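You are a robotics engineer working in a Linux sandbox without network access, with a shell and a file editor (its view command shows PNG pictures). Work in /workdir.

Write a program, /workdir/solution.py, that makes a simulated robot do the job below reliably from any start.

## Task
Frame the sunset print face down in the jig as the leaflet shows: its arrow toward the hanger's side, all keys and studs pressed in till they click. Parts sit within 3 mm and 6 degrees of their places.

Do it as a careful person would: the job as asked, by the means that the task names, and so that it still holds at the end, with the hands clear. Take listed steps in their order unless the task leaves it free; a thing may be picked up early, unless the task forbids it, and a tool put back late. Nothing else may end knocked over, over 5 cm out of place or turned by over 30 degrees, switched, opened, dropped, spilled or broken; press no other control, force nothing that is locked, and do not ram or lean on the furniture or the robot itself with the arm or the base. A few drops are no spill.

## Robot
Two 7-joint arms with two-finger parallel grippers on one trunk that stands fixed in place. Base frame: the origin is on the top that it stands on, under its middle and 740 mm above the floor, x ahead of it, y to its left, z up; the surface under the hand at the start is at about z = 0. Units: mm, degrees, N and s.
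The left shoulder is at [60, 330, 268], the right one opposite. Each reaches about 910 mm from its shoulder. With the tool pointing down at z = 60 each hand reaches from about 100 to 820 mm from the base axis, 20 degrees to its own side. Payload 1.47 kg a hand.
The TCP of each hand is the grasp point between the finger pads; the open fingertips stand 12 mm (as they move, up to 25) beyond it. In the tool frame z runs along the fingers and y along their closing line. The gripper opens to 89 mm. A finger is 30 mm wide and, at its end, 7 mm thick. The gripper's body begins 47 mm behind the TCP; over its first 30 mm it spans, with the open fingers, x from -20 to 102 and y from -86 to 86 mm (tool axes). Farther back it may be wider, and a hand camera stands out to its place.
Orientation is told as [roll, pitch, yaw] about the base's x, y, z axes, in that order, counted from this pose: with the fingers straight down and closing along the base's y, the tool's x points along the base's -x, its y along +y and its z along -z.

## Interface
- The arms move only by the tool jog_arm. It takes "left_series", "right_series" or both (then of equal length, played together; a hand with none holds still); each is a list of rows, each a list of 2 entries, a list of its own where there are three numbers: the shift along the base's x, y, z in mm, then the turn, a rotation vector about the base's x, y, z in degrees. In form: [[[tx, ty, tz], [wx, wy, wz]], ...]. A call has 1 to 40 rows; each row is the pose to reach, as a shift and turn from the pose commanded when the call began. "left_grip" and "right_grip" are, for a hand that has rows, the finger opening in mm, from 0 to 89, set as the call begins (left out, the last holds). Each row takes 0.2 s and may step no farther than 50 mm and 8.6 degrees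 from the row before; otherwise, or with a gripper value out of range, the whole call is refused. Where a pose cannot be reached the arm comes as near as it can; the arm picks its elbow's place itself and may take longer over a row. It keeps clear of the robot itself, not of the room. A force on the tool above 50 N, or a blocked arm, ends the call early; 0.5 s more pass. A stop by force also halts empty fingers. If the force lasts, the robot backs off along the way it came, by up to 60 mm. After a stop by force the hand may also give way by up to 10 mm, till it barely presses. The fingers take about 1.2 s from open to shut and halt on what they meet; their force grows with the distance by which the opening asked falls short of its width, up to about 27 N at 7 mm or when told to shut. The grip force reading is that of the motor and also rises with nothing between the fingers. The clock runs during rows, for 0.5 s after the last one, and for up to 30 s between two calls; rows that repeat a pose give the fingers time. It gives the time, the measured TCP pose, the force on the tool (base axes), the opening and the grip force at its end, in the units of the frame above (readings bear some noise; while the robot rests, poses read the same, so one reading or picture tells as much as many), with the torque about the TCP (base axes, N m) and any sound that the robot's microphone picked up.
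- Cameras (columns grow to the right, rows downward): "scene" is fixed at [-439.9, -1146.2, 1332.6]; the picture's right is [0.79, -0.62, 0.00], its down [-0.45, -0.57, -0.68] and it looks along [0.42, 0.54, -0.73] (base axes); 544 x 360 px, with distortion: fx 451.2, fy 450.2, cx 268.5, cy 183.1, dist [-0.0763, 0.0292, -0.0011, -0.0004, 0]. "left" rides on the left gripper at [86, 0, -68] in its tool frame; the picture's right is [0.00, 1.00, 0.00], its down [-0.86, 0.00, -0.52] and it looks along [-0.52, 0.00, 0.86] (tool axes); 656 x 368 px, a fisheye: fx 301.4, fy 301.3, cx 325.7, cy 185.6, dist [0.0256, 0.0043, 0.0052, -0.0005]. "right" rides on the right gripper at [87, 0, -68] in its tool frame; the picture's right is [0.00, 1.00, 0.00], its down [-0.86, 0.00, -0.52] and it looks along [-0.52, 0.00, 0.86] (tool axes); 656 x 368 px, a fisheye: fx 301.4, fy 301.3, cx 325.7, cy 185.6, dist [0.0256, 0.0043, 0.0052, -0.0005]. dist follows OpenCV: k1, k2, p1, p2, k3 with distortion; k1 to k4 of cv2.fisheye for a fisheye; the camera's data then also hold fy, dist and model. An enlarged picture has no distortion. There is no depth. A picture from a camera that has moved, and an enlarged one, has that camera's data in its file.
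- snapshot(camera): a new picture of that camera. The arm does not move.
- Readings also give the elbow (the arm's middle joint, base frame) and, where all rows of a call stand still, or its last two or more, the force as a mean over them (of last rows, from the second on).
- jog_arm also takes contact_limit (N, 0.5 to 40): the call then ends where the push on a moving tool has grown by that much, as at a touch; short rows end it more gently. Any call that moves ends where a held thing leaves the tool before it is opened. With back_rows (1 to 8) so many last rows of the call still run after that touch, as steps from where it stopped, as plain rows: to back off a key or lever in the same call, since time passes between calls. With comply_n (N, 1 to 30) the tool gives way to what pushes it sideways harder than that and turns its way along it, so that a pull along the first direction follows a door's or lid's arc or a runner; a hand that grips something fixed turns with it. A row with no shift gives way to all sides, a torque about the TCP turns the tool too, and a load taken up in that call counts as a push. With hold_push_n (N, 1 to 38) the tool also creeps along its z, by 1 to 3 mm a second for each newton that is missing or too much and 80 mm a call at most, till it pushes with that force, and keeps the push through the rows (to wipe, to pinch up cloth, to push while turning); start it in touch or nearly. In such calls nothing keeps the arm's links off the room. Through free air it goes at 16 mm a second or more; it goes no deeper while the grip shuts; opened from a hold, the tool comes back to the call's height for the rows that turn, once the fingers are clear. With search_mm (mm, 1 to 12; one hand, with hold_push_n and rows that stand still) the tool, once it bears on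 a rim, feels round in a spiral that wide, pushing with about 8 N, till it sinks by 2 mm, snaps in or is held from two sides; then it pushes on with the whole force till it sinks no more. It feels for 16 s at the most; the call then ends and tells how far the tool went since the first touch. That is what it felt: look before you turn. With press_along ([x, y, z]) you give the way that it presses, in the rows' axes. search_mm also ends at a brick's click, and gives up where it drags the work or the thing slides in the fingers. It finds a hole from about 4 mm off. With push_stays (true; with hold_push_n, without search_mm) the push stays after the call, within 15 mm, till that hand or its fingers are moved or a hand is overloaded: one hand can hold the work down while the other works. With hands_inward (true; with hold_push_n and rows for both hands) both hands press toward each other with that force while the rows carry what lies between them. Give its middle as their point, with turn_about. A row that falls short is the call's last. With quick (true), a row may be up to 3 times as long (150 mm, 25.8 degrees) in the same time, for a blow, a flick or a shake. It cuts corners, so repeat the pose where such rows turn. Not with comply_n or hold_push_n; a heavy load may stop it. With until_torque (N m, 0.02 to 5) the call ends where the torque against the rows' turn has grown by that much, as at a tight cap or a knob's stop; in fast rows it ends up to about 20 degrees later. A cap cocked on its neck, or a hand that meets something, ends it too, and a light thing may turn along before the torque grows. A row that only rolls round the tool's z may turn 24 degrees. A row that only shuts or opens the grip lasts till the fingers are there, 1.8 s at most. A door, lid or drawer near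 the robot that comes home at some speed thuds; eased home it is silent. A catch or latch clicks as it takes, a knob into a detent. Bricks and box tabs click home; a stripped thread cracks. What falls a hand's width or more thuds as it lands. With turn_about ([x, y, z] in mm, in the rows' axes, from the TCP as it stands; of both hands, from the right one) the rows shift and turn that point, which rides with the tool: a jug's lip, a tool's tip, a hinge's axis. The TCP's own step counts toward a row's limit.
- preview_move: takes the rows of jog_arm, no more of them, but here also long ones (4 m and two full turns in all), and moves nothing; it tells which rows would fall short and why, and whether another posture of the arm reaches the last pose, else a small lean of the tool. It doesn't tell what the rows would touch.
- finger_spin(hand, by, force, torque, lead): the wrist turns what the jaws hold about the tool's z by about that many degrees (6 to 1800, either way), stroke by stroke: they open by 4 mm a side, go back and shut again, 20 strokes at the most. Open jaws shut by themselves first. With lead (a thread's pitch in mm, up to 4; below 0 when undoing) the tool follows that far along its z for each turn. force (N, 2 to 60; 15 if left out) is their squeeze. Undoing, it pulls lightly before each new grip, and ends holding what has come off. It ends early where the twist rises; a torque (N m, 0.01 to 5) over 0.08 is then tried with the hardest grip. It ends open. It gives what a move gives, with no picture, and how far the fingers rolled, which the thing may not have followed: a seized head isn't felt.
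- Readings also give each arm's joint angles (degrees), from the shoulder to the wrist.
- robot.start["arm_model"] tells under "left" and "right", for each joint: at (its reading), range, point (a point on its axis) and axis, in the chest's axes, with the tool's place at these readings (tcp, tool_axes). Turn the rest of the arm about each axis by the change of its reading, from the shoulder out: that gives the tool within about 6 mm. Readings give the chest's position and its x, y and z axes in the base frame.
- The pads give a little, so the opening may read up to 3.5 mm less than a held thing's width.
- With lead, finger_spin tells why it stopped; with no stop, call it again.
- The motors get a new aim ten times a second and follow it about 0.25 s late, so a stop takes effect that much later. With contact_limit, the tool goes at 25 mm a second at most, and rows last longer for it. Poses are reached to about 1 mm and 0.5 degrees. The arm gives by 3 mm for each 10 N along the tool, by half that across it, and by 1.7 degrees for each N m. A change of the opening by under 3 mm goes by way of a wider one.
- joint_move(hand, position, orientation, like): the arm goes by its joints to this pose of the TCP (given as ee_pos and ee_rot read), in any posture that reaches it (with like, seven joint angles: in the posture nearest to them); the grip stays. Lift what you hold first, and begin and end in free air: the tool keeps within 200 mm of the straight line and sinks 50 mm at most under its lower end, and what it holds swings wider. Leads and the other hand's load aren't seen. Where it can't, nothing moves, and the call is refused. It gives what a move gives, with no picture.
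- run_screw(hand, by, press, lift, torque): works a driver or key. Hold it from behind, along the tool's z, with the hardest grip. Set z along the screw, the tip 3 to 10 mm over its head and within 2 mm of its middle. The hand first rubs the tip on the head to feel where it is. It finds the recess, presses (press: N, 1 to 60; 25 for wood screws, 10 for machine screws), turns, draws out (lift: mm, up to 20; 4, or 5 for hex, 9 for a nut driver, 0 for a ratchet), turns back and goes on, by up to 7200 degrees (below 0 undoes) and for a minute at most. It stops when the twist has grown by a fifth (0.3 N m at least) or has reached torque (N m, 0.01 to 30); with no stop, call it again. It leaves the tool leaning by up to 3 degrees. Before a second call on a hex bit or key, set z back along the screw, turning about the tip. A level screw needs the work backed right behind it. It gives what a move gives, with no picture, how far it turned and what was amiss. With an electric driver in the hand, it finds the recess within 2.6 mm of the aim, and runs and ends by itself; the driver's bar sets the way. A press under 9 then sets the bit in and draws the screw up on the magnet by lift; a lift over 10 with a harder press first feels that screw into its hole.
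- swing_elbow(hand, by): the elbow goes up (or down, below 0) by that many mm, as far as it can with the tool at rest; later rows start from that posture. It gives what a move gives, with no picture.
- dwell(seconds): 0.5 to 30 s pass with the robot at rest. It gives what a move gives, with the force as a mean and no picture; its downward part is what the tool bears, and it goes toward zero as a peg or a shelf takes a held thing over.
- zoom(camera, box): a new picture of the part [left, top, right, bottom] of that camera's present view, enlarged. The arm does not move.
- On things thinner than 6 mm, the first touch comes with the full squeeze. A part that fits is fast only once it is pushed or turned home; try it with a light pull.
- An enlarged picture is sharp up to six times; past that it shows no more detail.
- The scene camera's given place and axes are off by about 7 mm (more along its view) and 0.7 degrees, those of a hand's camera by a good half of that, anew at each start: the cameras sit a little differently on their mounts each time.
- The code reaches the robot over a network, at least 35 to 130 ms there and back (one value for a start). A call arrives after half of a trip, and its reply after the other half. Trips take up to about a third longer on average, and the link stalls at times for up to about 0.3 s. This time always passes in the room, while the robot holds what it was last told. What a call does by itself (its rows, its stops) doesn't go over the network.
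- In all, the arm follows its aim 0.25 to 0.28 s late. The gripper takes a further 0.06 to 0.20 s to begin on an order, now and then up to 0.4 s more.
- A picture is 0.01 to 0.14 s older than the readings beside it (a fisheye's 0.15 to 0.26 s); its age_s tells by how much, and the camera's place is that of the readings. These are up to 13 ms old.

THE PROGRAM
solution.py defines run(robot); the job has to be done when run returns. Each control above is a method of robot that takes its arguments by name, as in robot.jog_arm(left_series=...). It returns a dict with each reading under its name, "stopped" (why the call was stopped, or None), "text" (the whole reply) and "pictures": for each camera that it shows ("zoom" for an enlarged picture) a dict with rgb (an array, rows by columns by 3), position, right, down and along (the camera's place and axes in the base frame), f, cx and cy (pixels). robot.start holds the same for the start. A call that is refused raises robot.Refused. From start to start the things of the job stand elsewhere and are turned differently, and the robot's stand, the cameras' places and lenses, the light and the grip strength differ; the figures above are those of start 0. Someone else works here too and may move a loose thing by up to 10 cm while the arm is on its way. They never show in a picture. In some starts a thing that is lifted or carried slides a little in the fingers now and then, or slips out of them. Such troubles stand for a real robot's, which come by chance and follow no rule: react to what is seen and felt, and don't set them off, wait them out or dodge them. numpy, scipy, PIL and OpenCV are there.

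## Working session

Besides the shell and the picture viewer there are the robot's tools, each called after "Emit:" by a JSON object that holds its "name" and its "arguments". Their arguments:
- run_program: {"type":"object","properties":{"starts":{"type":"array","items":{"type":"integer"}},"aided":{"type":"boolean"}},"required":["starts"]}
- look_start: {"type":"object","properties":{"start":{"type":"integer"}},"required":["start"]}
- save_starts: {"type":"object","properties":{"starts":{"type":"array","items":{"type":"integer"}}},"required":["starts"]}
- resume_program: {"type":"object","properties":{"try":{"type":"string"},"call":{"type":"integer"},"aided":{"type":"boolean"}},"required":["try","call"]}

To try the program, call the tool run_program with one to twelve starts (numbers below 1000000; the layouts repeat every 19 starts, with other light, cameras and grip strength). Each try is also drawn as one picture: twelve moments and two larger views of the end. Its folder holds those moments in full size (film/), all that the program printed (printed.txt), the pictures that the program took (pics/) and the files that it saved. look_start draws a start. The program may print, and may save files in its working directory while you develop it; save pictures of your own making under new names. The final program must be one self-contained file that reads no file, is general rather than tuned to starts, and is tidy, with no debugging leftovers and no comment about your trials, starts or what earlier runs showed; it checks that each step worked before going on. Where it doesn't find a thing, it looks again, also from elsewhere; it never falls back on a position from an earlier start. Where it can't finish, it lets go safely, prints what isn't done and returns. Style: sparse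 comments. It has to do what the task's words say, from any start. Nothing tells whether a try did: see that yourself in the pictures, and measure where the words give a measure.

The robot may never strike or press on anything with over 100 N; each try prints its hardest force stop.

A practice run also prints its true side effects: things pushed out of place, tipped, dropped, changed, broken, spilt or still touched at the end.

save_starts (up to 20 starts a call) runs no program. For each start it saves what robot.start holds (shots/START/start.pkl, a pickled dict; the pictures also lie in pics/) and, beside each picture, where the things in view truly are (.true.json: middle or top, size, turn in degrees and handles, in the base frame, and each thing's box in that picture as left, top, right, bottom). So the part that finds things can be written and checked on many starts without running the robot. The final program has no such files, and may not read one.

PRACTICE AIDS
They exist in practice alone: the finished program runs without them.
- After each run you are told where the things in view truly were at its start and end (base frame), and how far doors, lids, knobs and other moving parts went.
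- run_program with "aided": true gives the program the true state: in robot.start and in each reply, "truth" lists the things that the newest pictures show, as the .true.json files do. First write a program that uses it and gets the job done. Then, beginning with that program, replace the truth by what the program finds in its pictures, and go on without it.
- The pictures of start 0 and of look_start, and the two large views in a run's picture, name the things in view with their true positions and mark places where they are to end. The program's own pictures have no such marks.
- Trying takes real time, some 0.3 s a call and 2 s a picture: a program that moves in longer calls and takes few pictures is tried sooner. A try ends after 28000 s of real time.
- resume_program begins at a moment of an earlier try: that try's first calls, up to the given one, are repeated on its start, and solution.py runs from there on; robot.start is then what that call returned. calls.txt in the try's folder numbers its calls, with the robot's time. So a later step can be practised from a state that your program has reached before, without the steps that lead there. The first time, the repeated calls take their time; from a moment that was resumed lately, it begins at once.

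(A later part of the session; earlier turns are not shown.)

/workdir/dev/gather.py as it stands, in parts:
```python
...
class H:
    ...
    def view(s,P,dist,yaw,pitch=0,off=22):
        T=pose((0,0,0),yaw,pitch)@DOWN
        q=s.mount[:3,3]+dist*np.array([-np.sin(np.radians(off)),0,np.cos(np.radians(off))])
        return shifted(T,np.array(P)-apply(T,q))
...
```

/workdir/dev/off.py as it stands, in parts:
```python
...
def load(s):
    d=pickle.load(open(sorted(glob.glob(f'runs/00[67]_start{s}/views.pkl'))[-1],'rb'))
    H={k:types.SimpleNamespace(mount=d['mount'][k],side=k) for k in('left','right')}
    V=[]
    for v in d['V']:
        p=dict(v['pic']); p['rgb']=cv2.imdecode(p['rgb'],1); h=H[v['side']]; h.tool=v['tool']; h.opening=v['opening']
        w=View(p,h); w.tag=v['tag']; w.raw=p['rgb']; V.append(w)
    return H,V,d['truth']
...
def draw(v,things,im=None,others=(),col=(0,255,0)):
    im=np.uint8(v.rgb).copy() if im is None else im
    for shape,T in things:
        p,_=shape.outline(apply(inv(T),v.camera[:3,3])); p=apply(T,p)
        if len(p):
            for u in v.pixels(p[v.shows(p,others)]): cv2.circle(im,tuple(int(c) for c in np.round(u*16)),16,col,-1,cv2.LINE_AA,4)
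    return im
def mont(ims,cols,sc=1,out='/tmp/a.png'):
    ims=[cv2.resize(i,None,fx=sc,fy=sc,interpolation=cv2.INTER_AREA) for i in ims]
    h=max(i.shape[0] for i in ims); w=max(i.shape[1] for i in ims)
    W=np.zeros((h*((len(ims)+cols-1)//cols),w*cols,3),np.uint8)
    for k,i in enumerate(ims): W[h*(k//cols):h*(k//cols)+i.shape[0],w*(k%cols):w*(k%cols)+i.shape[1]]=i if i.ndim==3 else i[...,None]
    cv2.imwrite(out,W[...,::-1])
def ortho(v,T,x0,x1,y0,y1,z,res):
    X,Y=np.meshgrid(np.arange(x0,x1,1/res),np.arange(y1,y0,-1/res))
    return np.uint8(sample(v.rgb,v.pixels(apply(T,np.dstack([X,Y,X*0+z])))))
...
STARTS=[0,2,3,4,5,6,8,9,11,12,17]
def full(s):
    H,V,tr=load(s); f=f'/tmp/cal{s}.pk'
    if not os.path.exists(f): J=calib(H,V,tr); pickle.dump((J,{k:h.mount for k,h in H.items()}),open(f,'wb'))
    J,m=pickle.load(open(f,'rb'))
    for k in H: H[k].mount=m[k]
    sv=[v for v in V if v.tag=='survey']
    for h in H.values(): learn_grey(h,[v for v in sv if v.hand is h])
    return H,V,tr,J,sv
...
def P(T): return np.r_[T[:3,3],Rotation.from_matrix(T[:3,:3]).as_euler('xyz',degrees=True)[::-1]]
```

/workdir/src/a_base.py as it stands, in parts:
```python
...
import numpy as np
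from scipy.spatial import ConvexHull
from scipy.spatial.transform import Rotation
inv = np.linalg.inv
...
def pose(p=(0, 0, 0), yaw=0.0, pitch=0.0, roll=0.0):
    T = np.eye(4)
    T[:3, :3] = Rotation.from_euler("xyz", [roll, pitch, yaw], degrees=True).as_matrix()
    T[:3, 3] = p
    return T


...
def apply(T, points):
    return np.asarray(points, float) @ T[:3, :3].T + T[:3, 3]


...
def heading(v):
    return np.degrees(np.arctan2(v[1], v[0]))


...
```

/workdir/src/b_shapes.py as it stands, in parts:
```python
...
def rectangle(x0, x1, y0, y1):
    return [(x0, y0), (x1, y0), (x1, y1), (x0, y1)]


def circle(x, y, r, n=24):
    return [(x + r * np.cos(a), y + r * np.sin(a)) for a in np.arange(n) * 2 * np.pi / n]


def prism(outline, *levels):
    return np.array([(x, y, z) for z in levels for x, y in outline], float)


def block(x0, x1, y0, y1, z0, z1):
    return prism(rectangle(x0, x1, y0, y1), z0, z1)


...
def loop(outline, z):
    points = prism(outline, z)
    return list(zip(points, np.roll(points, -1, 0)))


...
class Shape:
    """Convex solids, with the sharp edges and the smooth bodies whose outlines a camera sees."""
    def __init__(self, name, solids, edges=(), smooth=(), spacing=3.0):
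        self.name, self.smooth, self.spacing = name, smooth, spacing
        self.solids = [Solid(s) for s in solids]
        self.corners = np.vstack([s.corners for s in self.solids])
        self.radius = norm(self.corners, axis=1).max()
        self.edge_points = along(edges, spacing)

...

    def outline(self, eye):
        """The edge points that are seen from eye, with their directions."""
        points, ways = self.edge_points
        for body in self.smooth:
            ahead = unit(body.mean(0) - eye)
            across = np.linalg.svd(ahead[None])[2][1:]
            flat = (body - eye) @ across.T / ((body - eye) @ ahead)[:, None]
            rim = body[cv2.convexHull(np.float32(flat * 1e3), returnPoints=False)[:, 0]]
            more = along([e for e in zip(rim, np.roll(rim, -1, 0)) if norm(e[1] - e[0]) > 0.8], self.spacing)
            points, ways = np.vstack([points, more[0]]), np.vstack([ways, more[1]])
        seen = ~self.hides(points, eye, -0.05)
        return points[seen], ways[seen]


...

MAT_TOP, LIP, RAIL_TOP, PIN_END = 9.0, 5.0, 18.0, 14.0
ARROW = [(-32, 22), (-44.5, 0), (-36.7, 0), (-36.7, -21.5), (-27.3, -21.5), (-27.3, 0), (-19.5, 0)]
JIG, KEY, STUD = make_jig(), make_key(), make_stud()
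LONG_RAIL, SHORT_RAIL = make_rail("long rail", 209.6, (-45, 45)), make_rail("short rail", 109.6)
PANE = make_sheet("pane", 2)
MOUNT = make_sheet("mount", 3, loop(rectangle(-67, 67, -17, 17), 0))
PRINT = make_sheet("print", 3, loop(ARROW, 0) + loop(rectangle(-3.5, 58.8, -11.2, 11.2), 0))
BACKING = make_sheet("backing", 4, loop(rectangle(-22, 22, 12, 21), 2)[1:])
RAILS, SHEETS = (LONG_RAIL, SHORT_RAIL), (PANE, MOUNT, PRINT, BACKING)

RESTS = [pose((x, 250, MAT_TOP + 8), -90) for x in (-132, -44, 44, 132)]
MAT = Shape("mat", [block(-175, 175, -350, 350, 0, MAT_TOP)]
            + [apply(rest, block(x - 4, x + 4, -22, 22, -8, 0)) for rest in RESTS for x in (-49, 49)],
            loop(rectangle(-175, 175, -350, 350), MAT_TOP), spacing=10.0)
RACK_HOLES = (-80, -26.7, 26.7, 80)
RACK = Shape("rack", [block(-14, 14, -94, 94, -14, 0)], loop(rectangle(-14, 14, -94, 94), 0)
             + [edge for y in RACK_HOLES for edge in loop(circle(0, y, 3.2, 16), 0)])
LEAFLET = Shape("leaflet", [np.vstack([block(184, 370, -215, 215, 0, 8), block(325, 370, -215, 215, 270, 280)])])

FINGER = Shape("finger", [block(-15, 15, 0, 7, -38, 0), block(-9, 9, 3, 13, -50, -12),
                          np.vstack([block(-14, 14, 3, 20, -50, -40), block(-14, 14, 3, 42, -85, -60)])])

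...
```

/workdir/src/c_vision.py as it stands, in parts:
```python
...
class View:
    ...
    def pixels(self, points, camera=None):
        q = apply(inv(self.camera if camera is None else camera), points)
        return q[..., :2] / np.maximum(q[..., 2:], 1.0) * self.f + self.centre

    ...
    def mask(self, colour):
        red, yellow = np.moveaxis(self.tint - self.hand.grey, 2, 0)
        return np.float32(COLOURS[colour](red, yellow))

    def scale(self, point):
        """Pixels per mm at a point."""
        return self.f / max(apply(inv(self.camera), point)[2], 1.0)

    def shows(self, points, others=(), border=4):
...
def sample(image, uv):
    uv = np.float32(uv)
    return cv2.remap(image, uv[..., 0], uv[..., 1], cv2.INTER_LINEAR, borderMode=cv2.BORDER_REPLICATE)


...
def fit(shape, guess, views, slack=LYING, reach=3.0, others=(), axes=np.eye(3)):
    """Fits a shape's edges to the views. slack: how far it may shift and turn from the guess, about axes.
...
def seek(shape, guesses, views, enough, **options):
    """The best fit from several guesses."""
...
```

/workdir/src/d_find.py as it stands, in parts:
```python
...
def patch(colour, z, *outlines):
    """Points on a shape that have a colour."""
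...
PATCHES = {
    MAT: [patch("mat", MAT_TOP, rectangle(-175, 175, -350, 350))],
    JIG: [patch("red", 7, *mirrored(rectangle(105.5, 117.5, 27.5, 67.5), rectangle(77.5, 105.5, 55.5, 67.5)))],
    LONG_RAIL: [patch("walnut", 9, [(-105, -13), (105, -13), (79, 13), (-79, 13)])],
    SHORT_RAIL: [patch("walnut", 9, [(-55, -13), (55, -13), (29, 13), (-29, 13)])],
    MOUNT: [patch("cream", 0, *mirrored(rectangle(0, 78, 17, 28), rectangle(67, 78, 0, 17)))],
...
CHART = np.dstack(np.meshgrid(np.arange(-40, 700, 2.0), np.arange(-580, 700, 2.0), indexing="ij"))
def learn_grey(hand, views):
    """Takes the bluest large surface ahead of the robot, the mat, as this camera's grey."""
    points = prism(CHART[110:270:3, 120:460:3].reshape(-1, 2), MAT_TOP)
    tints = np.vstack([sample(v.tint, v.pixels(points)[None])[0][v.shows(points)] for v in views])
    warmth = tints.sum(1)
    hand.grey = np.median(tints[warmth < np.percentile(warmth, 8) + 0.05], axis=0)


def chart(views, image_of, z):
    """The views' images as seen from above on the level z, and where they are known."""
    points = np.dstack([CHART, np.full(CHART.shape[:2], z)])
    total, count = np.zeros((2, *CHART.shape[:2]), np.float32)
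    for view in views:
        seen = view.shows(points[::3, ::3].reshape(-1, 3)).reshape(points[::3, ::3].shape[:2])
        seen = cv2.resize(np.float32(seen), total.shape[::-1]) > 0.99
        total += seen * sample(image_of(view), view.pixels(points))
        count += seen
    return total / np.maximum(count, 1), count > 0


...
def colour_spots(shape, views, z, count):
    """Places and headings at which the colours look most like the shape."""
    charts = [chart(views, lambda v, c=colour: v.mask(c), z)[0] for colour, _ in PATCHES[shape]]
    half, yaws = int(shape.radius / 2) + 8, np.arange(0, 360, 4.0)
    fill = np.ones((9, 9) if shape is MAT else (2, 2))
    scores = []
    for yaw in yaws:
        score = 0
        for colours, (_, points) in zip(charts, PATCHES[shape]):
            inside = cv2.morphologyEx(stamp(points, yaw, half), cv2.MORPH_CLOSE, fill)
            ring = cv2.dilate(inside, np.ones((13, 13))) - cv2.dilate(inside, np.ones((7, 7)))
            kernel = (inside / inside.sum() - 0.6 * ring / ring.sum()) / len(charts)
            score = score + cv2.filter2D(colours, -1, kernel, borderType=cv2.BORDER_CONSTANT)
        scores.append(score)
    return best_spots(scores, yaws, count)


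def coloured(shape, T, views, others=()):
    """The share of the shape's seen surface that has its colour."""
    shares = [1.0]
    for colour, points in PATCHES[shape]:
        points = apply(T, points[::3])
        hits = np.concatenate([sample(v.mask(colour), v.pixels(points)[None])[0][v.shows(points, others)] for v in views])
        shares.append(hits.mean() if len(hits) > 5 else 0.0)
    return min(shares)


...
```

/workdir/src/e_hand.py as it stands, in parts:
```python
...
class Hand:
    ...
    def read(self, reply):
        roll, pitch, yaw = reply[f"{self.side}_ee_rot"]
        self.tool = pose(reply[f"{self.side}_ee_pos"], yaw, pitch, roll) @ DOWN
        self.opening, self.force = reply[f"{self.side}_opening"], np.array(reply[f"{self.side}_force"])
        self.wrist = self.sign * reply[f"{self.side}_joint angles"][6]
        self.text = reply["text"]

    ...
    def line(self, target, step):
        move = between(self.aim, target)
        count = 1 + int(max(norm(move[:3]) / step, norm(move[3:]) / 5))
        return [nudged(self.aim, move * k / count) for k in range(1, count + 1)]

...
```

View /tmp/a.png

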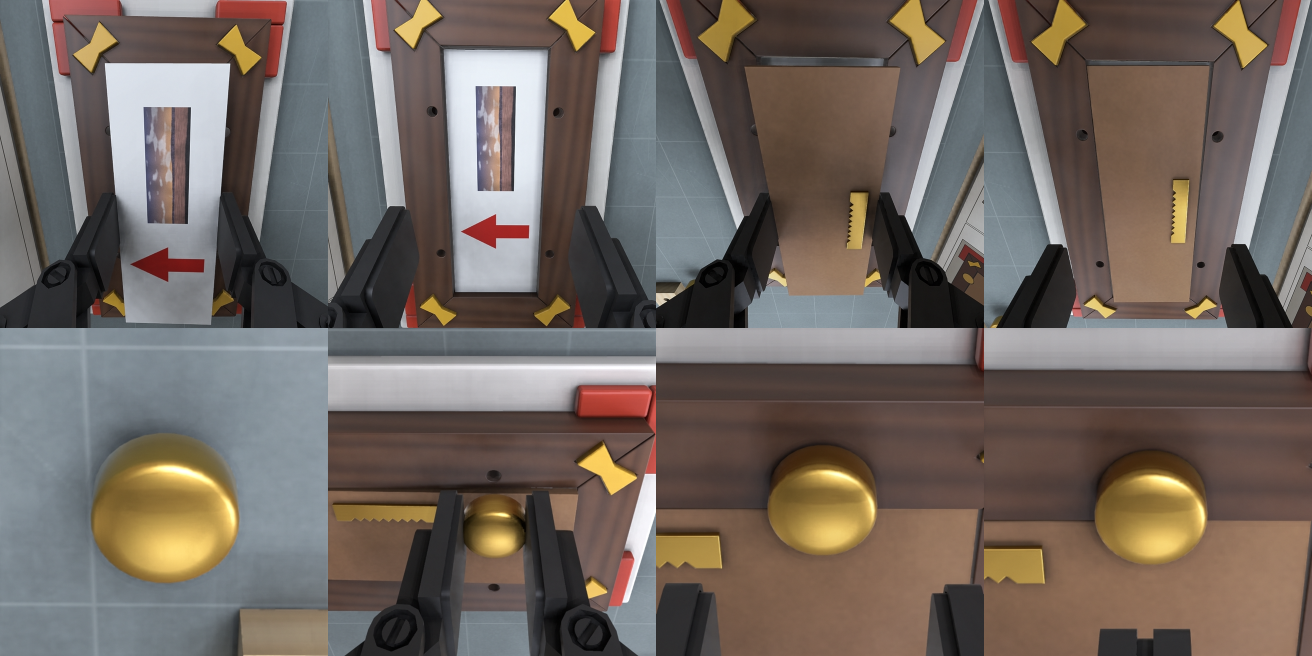

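```bash
cd /workdir && grep -h -B3 -A1 "left the tool" runs/*/log.txt | cut -c1-330; grep -h "^RAIL" runs/013*/log.txt | cut -c1-90 | head -12; python3 - <<'EOF'
import json,glob
for s in range(19):
    T={}
    for f in glob.glob(f'/workdir/shots/{s}/**/*.true.json',recursive=True):
        d=json.load(open(f)); d=d if isinstance(d,list) else d.get('things',d)
        for t in d: T[(t['name'],tuple(t['centre']))]=t
    print(s,' '.join(f"{t['name'].split()[0][:2]}({t['centre'][0]:.0f},{t['centre'][1]:.0f})"+(f"t{t['tilt']}" if t['tilt']>1 else '') for t in sorted(T.values(),key=lambda t:t['name']) if t['name'].split()[0] not in('window','frame','narrow')))
EOF
```

```text
   #49 zoom v11 
GRIPPED 26.1 [-0.38 -0.1   0.4   0.06  0.01 -0.14] 0.8566038 [  0.01   0.01  24.71 179.93  -0.   179.83]
   #50 t75 r n4 d[ 0.  0. 60.]  -> [204.5,115.0,101.4] [0.1,0.1,-90.3] F[0.1,-0.5,-1.3] M[0.0,-0.02,0.01] o26.1 g27.9 
   #51 t77 r n19 d[196.7   0.1   2.6]  -> [268.1,114.4,101.5] [0.0,-0.1,-136.7] F[1.0,-0.2,1.1] M[0.0,0.06,-0.01] o0.0 g22.4 stopped in row 8 (right hand): the held thing left the tool; the commanded pose is now the measured one
RAIL long rail [-0.19  0.37 -0.14  0.01  0.02 -0.03] 0.6608187
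RAIL short rail [-0.67  0.76 -0.03 -0.01 -0.   -0.05] 0.7292396
RAIL long rail [-0.04  0.72 -0.08  0.    0.03  0.05] 0.79606396
RAIL short rail [ 0.34 -0.06 -0.02 -0.    0.01  0.06] 0.80509806
RAIL long rail [ 0.18 -0.38 -0.14  0.01  0.    0.03] 0.8322148
RAIL short rail [ 0.02  0.37 -0.09  0.   -0.   -0.05] 0.88429755
RAIL long rail [ 0.56  0.54 -0.11 -0.02 -0.02  0.13] 0.86415046
RAIL short rail [-0.16 -0.1  -0.02 -0.    0.    0.02] 0.7769427
RAIL long rail [ 0.79 -0.3  -0.02  0.    0.02  0.01] 0.55364645
RAIL short rail [ 0.01  0.4  -0.07  0.   -0.01  0.03] 0.7702703
RAIL long rail [ 0.03 -0.04 -0.06 -0.    0.05  0.08] 0.9834711
RAIL short rail [-0.43 -0.57 -0.18 -0.01 -0.01  0.25] 0.8187658
0 bu(191,-424) bu(179,-299) bu(34,-205) bu(386,-296) fr(412,-85) lo(272,-85) lo(207,-85) pr(140,-420) pr(357,-357) pr(191,-256) sh(528,-437)t16 sh(442,-345) su(215,165)
1 bu(336,-194) bu(175,-273) bu(277,-98) bu(428,-243) fr(412,15) lo(119,-70) lo(207,15) pr(180,-327) pr(253,-23) pr(293,12) sh(437,-171) sh(502,-264) su(215,265)
2 bu(253,-63) bu(181,-122) bu(109,-258) bu(459,-309) fr(372,70) lo(85,149) lo(207,15) pr(240,-401) pr(183,-356) pr(139,-147) sh(438,-140) sh(490,-254) su(215,265)
3 bu(117,13) bu(125,-86) bu(248,-274) bu(101,-142) fr(412,115) lo(272,115) lo(207,115) pr(296,-278) pr(158,167) pr(174,-232) sh(442,-75) sh(436,-154) su(215,365)
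4 bu(161,-126)t90 bu(308,-390) bu(98,-135) bu(346,-198) fr(412,15) lo(284,32) lo(207,15) pr(275,-206) pr(157,-22) pr(323,-299) sh(443,-173) sh(413,-287) su(215,265)
5 bu(537,-84) bu(109,-168) bu(435,-112) bu(373,-105) fr(412,215) lo(272,215) lo(275,-176)t4 pr(187,64) pr(132,88) pr(118,-3) sh(442,25) sh(442,-45) su(215,465)
6 bu(297,61) bu(304,232) bu(295,-32) bu(122,15) fr(412,115) lo(163,-223)t25 lo(178,146) pr(273,-163) pr(232,-293) pr(404,-116) sh(442,-74) sh(453,-190) su(215,365)
7 bu(189,-46) bu(491,-135) bu(158,-210) bu(486,-83) fr(412,115) lo(272,115) lo(207,115) pr(402,-101) pr(196,-107) pr(420,-52) sh(368,-276) sh(195,-270) su(215,365)
8 bu(221,-321) bu(110,16) bu(353,-159) bu(169,-242)t37 fr(412,115) lo(272,115) lo(154,20)t19 pr(127,-145) pr(262,-108) pr(346,-264) sh(442,-75) sh(478,-210) su(215,365)
9 bu(127,-79) bu(392,-247) bu(131,-125) bu(257,-299)t90 fr(362,65) lo(222,65) lo(157,65) pr(111,113) pr(77,-221) pr(338,-242) sh(392,-125) sh(458,-271) su(165,315)
10 bu(125,-59) bu(383,-301) bu(195,-101) bu(582,-179) fr(412,65) lo(269,66) lo(207,65) pr(208,-299) pr(164,33) pr(250,-333) sh(442,-124) sh(422,-197) su(215,315)
11 bu(429,-226) bu(269,60) bu(106,-62) bu(165,-204)t45 fr(412,115) lo(270,-121) lo(207,115) pr(114,56) pr(477,-213) pr(188,-159) sh(463,-64) sh(366,-334) su(215,365)
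12 bu(118,8) bu(472,-334) bu(278,-43) bu(118,-163) fr(412,15) lo(195,84) lo(179,-302) pr(392,-373) pr(349,-371) pr(291,-329) sh(409,-184) sh(529,-255)t13 su(215,265)
13 bu(173,-299) bu(266,-145) bu(66,-90) bu(191,-82) fr(412,65) lo(115,162) lo(207,65) pr(175,-237) pr(418,-298) pr(338,-320) sh(442,-125) sh(477,-218) su(215,315)
14 bu(287,-271) bu(301,-132) bu(98,-36) bu(216,-298) fr(412,115) lo(272,115) lo(185,-2) pr(410,-240) pr(107,179) pr(179,134) sh(365,-49) sh(382,-336) su(215,365)
15 bu(309,-147) bu(128,68) bu(417,-318) bu(325,-87) fr(412,115) lo(71,-156) lo(207,115) pr(230,-234) pr(406,-227) pr(282,60) sh(492,-194) sh(406,-87) su(215,365)
16 bu(178,-44) bu(277,-141) bu(159,19) bu(278,-63) fr(412,115) lo(272,115) lo(207,115) pr(277,-23) pr(504,-210) pr(228,-291) sh(442,-74) sh(361,-202) su(215,365)
17 bu(152,-184) bu(511,-188) bu(304,-177) bu(277,-58) fr(427,227) lo(272,215) lo(207,215) pr(288,12) pr(155,170) pr(143,29) sh(442,25) sh(446,-86) su(215,465)
18 bu(487,-336) bu(272,-196) bu(240,-329) bu(154,-256)t90 fr(412,65) lo(177,21) lo(115,-141)t4 pr(420,-240) pr(526,-240) pr(294,-312) sh(442,-124) sh(442,-194) su(215,315)
```

```bash
cd /workdir && git init -q 2>/dev/null; python3 - <<'EOF'
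import re
p='/workdir/src/a_base.py'; s=open(p).read()
s=s.replace("from scipy.spatial import ConvexHull","from scipy.optimize import linprog\nfrom scipy.spatial import ConvexHull")
open(p,'w').write(s)
p='/workdir/src/b_shapes.py'; s=open(p).read()
s=s.replace('''        self.name, self.smooth, self.spacing = name, smooth, spacing
''','''        self.name, self.edges, self.smooth, self.spacing = name, edges, smooth, spacing
''')
s=s.replace('''    def outline(self, eye):''','''    def box(self, T, margin):
        (x0, y0, z0), (x1, y1, z1) = self.corners.min(0), self.corners.max(0)
        return apply(T, block(x0 - margin, x1 + margin, y0 - margin, y1 + margin, z0, z1))

    def outline(self, eye):''')
s=s.replace('''
RESTS = [''','''
# The parts' places in the jig, in the leaflet's order.
CORNERS = list(itertools.product((1, -1), repeat=2))
SLOTS = {
    LONG_RAIL: [pose(yaw=a) @ pose((0, -41.8, 9)) for a in (0, 180)],
    SHORT_RAIL: [pose(yaw=a) @ pose((0, -91.8, 9)) for a in (90, 270)],
    KEY: [pose((89 * x, 39 * y, 13.5), -45 * x * y) for x, y in CORNERS],
    PANE: [pose((0, 0, LIP + 2))],
    MOUNT: [pose((0, 0, LIP + 5))],
    PRINT: [pose((0, 0, LIP + 8))],
    BACKING: [pose((0, 0, LIP + 12))],
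    STUD: [pose((45 * x, 34.8 * y, 21.7)) for x, y in CORNERS],
}
FRAME = Shape("frame", [apply(T, s.corners) for rail in RAILS for T in SLOTS[rail] for s in rail.solids],
              [apply(T, edge) for rail in RAILS for T in SLOTS[rail] for edge in rail.edges], spacing=2.0)

RESTS = [''')
s=s.replace('''
FINGER = Shape(''','''STAND = Shape("stand", [prism(circle(x, y, r), 0, 330) for x, y, r in ((60, 330, 62), (60, -330, 62), (-45, 0, 55))])

FINGER = Shape(''')
open(p,'w').write(s)
p='/workdir/src/d_find.py'; s=open(p).read()
s=s.replace('''    MAT: [patch("mat", MAT_TOP, rectangle(-175, 175, -350, 350))],
''','')
s=s.replace('''    fill = np.ones((9, 9) if shape is MAT else (2, 2))
''','').replace("cv2.MORPH_CLOSE, fill)","cv2.MORPH_CLOSE, np.ones((2, 2)))")
open(p,'w').write(s)
EOF
rm -rf .git; export OMP_NUM_THREADS=1; python3 - <<'EOF'
exec(open('dev/off.py').read())
H,V,tr,J,sv=full(0)
print(len(sv),[ (v.hand.side,P(v.tool)[:3]) for v in sv], sv[0].f)
mont([draw(v,[(Shape('s',[s.corners],smooth=[s.corners]),np.eye(4)) for s in STAND.solids]) for v in sv],4,.5)
EOF
```

```text
8 [('right', array([ 428.7, -200.7,  360. ])), ('right', array([ 428.7, -200.7,  360. ])), ('right', array([ 290.9, -199.2,  341.8])), ('right', array([ 290.9, -199.2,  341.8])), ('left', array([429.3, 200.1, 359.9])), ('left', array([429.3, 200.1, 359.9])), ('left', array([291.7, 201.2, 340.7])), ('left', array([291.7, 201.2, 340.7]))] 613.4
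```

View /tmp/a.png

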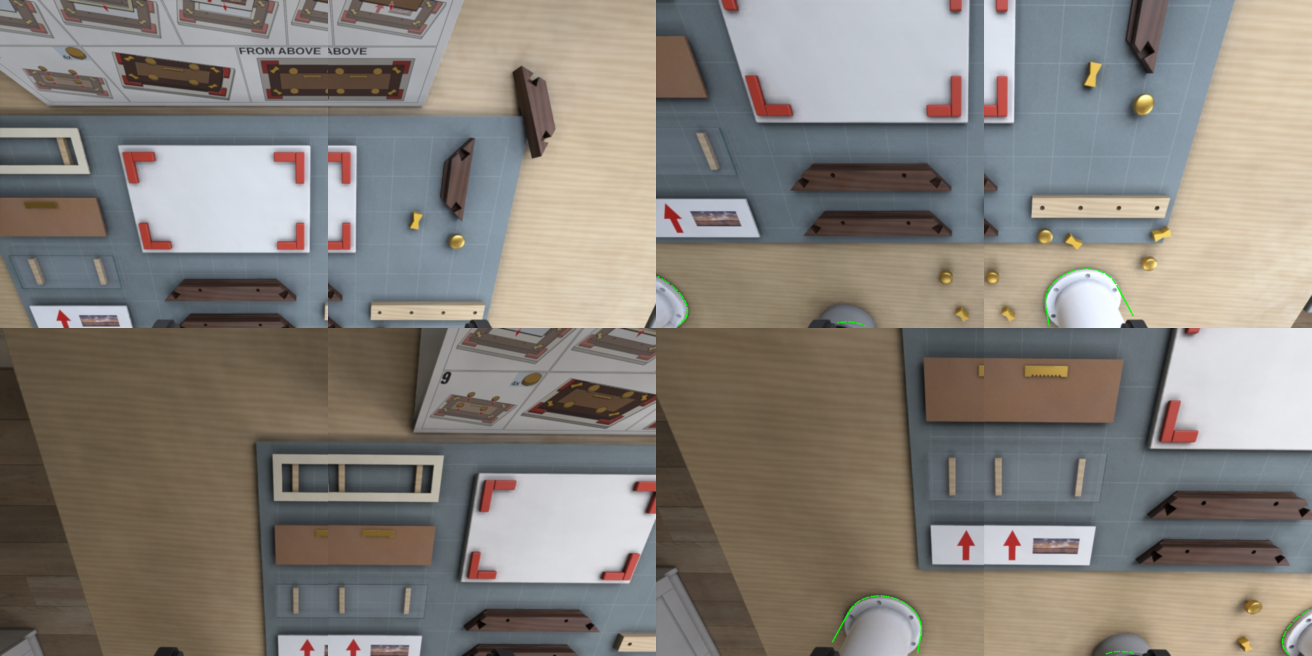

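```bash
cd /workdir && export OMP_NUM_THREADS=1; python3 - <<'EOF'
exec(open('dev/off.py').read())
ims=[]
for s in (0,3,9):
    H,V,tr,J,sv=full(s)
    for v in (sv[2],sv[7]):
        im=ortho(v,np.eye(4),-100,150,-150,150,0,1.5)
        for x in range(-100,150,50): cv2.line(im,(int((x+100)*1.5),0),(int((x+100)*1.5),450),(0,255,0) if x else (255,0,0),1)
        ims.append(im)
mont(ims,3,1)
a=cv2.imread('/tmp/a.png'); b=cv2.imread(glob.glob('shots/3/pics/*scene.png')[0]); b=cv2.resize(b[0:300,40:340],None,fx=1.5,fy=1.5)
W=np.zeros((900,a.shape[1]+450,3),np.uint8); W[:,:a.shape[1]]=a; W[:450,a.shape[1]:]=b; cv2.imwrite('/tmp/a.png',cv2.resize(W,None,fx=.8,fy=.8,interpolation=cv2.INTER_AREA))
EOF
```

```text
(no output)
```

View /tmp/a.png

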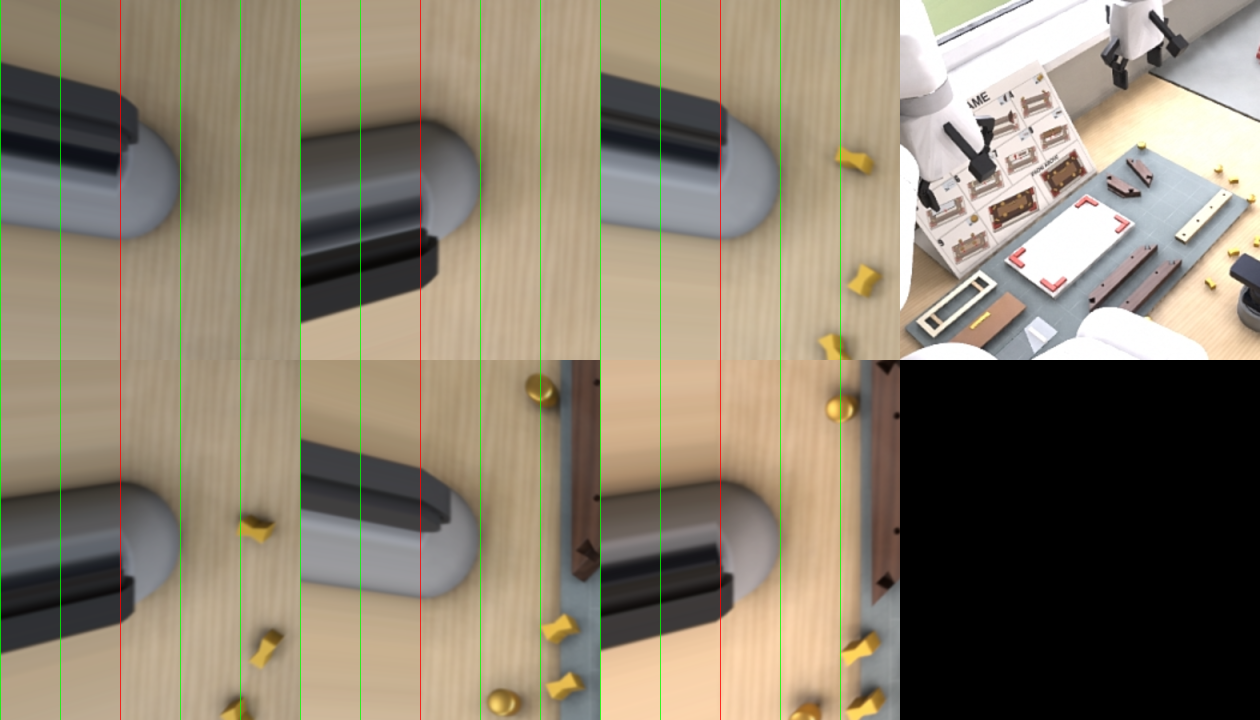

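```bash
cd /workdir && python3 - <<'EOF'
p='/workdir/src/b_shapes.py'; s=open(p).read()
s=s.replace('''STAND = Shape("stand", [prism(circle(x, y, r), 0, 330) for x, y, r in ((60, 330, 62), (60, -330, 62), (-45, 0, 55))])''',
'''STAND = Shape("stand", [prism(circle(0, 0, 50), 0, 330)]
              + [prism(circle(60, y, r), 0, top) for y in (330, -330) for r, top in ((62, 14), (50, 330))])''')
open(p,'w').write(s)
p='/workdir/src/d_find.py'; s=open(p).read()
a=s.index("def chart("); b=s.index("def coloured(")
s=s[:a]+'''class Chart:
    """Views as seen from above on one level."""

    def __init__(self, views, z, others):
        points = np.dstack([CHART, np.full(CHART.shape[:2], z)])
        coarse = points[::3, ::3]
        self.views, self.pixels = views, [view.pixels(points) for view in views]
        seen = [np.float32(view.shows(coarse.reshape(-1, 3), others)).reshape(coarse.shape[:2]) for view in views]
        self.seen = np.array([cv2.resize(s, CHART.shape[1::-1]) > 0.99 for s in seen])

    def of(self, image_of):
        images = [sample(image_of(view), uv) for view, uv in zip(self.views, self.pixels)]
        return np.float32((self.seen * images).sum(0) / np.maximum(self.seen.sum(0), 1))


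def stamp(points, yaw, half):
    image = np.zeros((2 * half + 1,) * 2, np.float32)
    cells = np.round(apply(pose(yaw=yaw), points)[:, :2] / 2).astype(int) + half
    image[cells[:, 0], cells[:, 1]] = 1
    return image


def best_spots(score_at, count, z):
    yaws = np.arange(0, 360, 4.0)
    scores = [score_at(yaw) for yaw in yaws]
    top, which = np.max(scores, axis=0), np.argmax(scores, axis=0)
    spots = []
    for _ in range(count):
        i, j = np.unravel_index(top.argmax(), top.shape)
        if top[i, j] > 0.15:
            spots.append(pose((*CHART[i, j], z), yaws[which[i, j]]))
        cv2.circle(top, (int(j), int(i)), 10, -1, -1)
    return spots


def colour_spots(shape, chart, z, count):
    """Poses at which the colours look most like the shape."""
    maps = [chart.of(lambda view, c=colour: view.mask(c)) for colour, _ in PATCHES[shape]]

    def score_at(yaw):
        score = 0
        for colours, (_, points) in zip(maps, PATCHES[shape]):
            inside = cv2.morphologyEx(stamp(points, yaw, int(shape.radius / 2) + 8), cv2.MORPH_CLOSE, np.ones((2, 2)))
            ring = cv2.dilate(inside, np.ones((13, 13))) - cv2.dilate(inside, np.ones((7, 7)))
            kernel = (inside / inside.sum() - 0.6 * ring / ring.sum()) / len(maps)
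            score = score + cv2.filter2D(colours, -1, kernel, borderType=cv2.BORDER_CONSTANT)
        return score

    return best_spots(score_at, count, z)


def find_mat(views):
    grey = Chart(views, MAT_TOP, [(STAND, pose())]).of(lambda view: view.mask("mat")) > 0.5
    grey = cv2.morphologyEx(cv2.morphologyEx(np.uint8(grey), cv2.MORPH_CLOSE, np.ones((3, 3))), cv2.MORPH_OPEN, np.ones((5, 5)))
    blobs = sorted(cv2.findContours(grey, cv2.RETR_EXTERNAL, cv2.CHAIN_APPROX_NONE)[0], key=cv2.contourArea)
    if not blobs:
        return None
    corners = cv2.boxPoints(cv2.minAreaRect(np.float32(CHART[blobs[-1][:, 0, 1], blobs[-1][:, 0, 0]])))
    T = pose((*corners.mean(0), 0), (heading(corners[1] - corners[0]) + 45) % 90 - 45)
    spare = (175, 350) - apply(inv(T), prism(corners, 0)).max(0)[:2]
    T, share = seek(MAT, [T] + [T @ pose((*spare * corner, 0)) for corner in CORNERS], views, 0.6, reach=12)
    return T, share


def find_jig(views, others):
    spots = colour_spots(JIG, Chart(views, JIG_TOP + 7, others), JIG_TOP, 2)
    if not spots:
        return None
    T, share = seek(JIG, spots, views, 0.5, reach=6, others=others)
    return T, share


'''+s[b:]
open(p,'w').write(s)
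p='/workdir/src/b_shapes.py'; s=open(p).read()
s=s.replace("MAT_TOP, LIP, RAIL_TOP, PIN_END = 9.0, 5.0, 18.0, 14.0","MAT_TOP, JIG_TOP, LIP, RAIL_TOP, PIN_END = 9.0, 21.0, 5.0, 18.0, 14.0")
open(p,'w').write(s)
EOF
export OMP_NUM_THREADS=1; python3 - <<'EOF'
exec(open('dev/off.py').read())
import time
for s in STARTS:
    H,V,tr=load(s); sv=[v for v in V if v.tag=='survey']
    for h in H.values(): learn_grey(h,[v for v in sv if v.hand is h])
    t=time.time(); M,q=find_mat(sv); o=[(STAND,pose()),(LEAFLET,M)]; J,qj=find_jig(sv,o)
    print(s,'raw',P(M)[[0,1,3]],round(q,2),P(J)[[0,1,3]],round(qj,2),round(coloured(JIG,J,sv),2),round(time.time()-t,1),end=' | ')
    H,V,tr,J,sv=full(s)
    M,q=find_mat(sv); J,qj=find_jig(sv,o); R,qr=seek(RACK,[M@pose((-115,-240,23))],sv,.6,reach=6)
    print(P(M)[[0,1,3]],round(q,2),P(J)[[0,1,3]],round(qj,2),round(coloured(JIG,J,sv),2),P(inv(M)@R)[[0,1,3]],round(qr,2))
EOF
```

```text
0 raw [345.09 -78.59  -0.48] 0.42 [410.45 -85.98  89.64] 0.49 0.88 4.6 | [347.11 -85.29  -0.  ] 0.89 [412.03 -85.08  89.99] 0.98 1.0 [-114.12 -243.8     0.  ] 0.78
2 raw [348.7   17.72   0.09] 0.54 [373.03  69.3  176.13] 0.43 0.93 4.7 | [346.86  14.73   0.  ] 0.82 [372.04  70.15 175.97] 0.95 1.0 [-114.28 -242.98   -0.19] 0.71
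3 raw [344.24 116.62  -0.04] 0.44 [409.31 115.83  89.93] 0.62 0.91 4.5 | [346.92 115.18   0.14] 0.78 [411.96 115.13  90.17] 0.86 0.99 [-114.38 -241.14   -0.44] 0.57
4 raw [347.65  16.61  -0.02] 0.64 [411.46  17.97  90.22] 0.37 0.93 4.8 | [347.09  15.06   0.01] 0.84 [412.17  15.09  90.02] 0.93 1.0 [-114.   -243.29   -0.01] 0.77
5 raw [344.69 218.34   0.16] 0.49 [410.24 217.53  90.15] 0.81 1.0 4.6 | [347.26 214.82  -0.16] 0.62 [412.38 214.88  89.83] 0.81 1.0 [-113.73 -241.59    0.07] 0.69
6 raw [343.06 115.11   0.24] 0.53 [407.97 118.1   90.23] 0.51 0.8 3.9 | [346.97 115.17  -0.02] 0.88 [411.97 115.23  90.02] 0.98 1.0 [-114.01 -241.11    0.01] 0.77
8 raw [348.33 116.47  -0.28] 0.43 [413.94 113.15  89.96] 0.43 0.98 4.7 | [346.83 114.86   0.04] 0.91 [411.88 114.93  90.06] 0.99 1.0 [-114.3  -241.34   -0.03] 0.77
9 raw [294.32  64.45   0.1 ] 0.49 [357.72  64.06  89.74] 0.52 0.73 4.0 | [297.15  64.99   0.  ] 0.97 [361.97  64.91  90.01] 0.92 1.0 [-114.3  -242.57   -0.06] 0.79
11 raw [346.5  118.49   0.14] 0.61 [411.15 113.51  90.11] 0.49 0.95 4.4 | [347.15 115.    -0.09] 0.78 [412.07 115.02  89.92] 0.95 1.0 [-113.67 -241.29    0.06] 0.8
12 raw [341.83   9.96   0.09] 0.62 [407.35  13.07  90.08] 0.63 0.92 3.1 | [346.79  14.72   0.  ] 0.65 [412.    15.12  90.02] 0.95 1.0 [-113.93 -242.74   -0.11] 0.81
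17 raw [349.13 218.65  -0.12] 0.57 [429.29 227.77  85.07] 0.52 0.96 4.0 | [346.8  215.    -0.05] 0.84 [426.88 226.95  85.15] 0.86 1.0 [-114.07 -241.46   -0.04] 0.66
```

```bash
cd /workdir && export OMP_NUM_THREADS=1; python3 - <<'EOF'
exec(open('dev/off.py').read())
ims=[]
HOL=Shape('h',[block(-14,14,-94,94,-14,0)],[e for y in RACK_HOLES for e in loop(circle(0,y,3.2,16),0)],spacing=1)
for s in (0,3,5,9,17):
    H,V,tr,J,sv=full(s)
    M,q=find_mat(sv); R=M@pose((-114,-242,23))
    vs=[v for v in V if v.shows(RACK.box(R,0)).sum()>=4]
    for sh in (RACK,HOL):
        R2,q=fit(sh,R,vs,(10,10,10,.1,.1,5),3); print(s,len(vs),P(inv(M)@R2),q)
    if s in(0,5):
      for v in sorted(vs,key=lambda v:-v.scale(R[:3,3]))[:3]:
        v2=draw(v,[(RACK,R)]); u=v.pixels(RACK.box(R,10)); a=np.maximum(u.min(0),0).astype(int); b=u.max(0).astype(int); c=v2[a[1]:b[1],a[0]:b[0]]; ims.append(cv2.resize(c,None,fx=600/max(c.shape),fy=600/max(c.shape)))
mont(ims,2,1)
EOF
```

```text
0 4 [-114.95 -244.1    21.27    0.06    0.02   -0.  ] 0.80869496
0 4 [-117.36 -244.18   16.19    0.07   -0.      0.01] 0.5469437133934762
3 6 [-115.22 -241.21   21.48   -0.34    0.01    0.01] 0.6140318
3 6 [-115.6  -242.59   20.43   -0.09   -0.      0.01] 0.40945685
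5 4 [-114.53 -241.23   21.78   -0.11    0.      0.02] 0.71543556
5 4 [-115.59 -243.21   19.84   -0.2    -0.      0.01] 0.50390625
9 3 [-113.43 -241.48   24.73   -0.05    0.01    0.01] 0.7942763
9 3 [-115.24 -242.59   21.19   -0.01   -0.      0.  ] 0.46875
17 4 [-115.32 -242.53   20.34   -0.06    0.02    0.  ] 0.76269037
17 4 [-115.59 -243.08   19.93    0.01   -0.     -0.  ] 0.47580644
```

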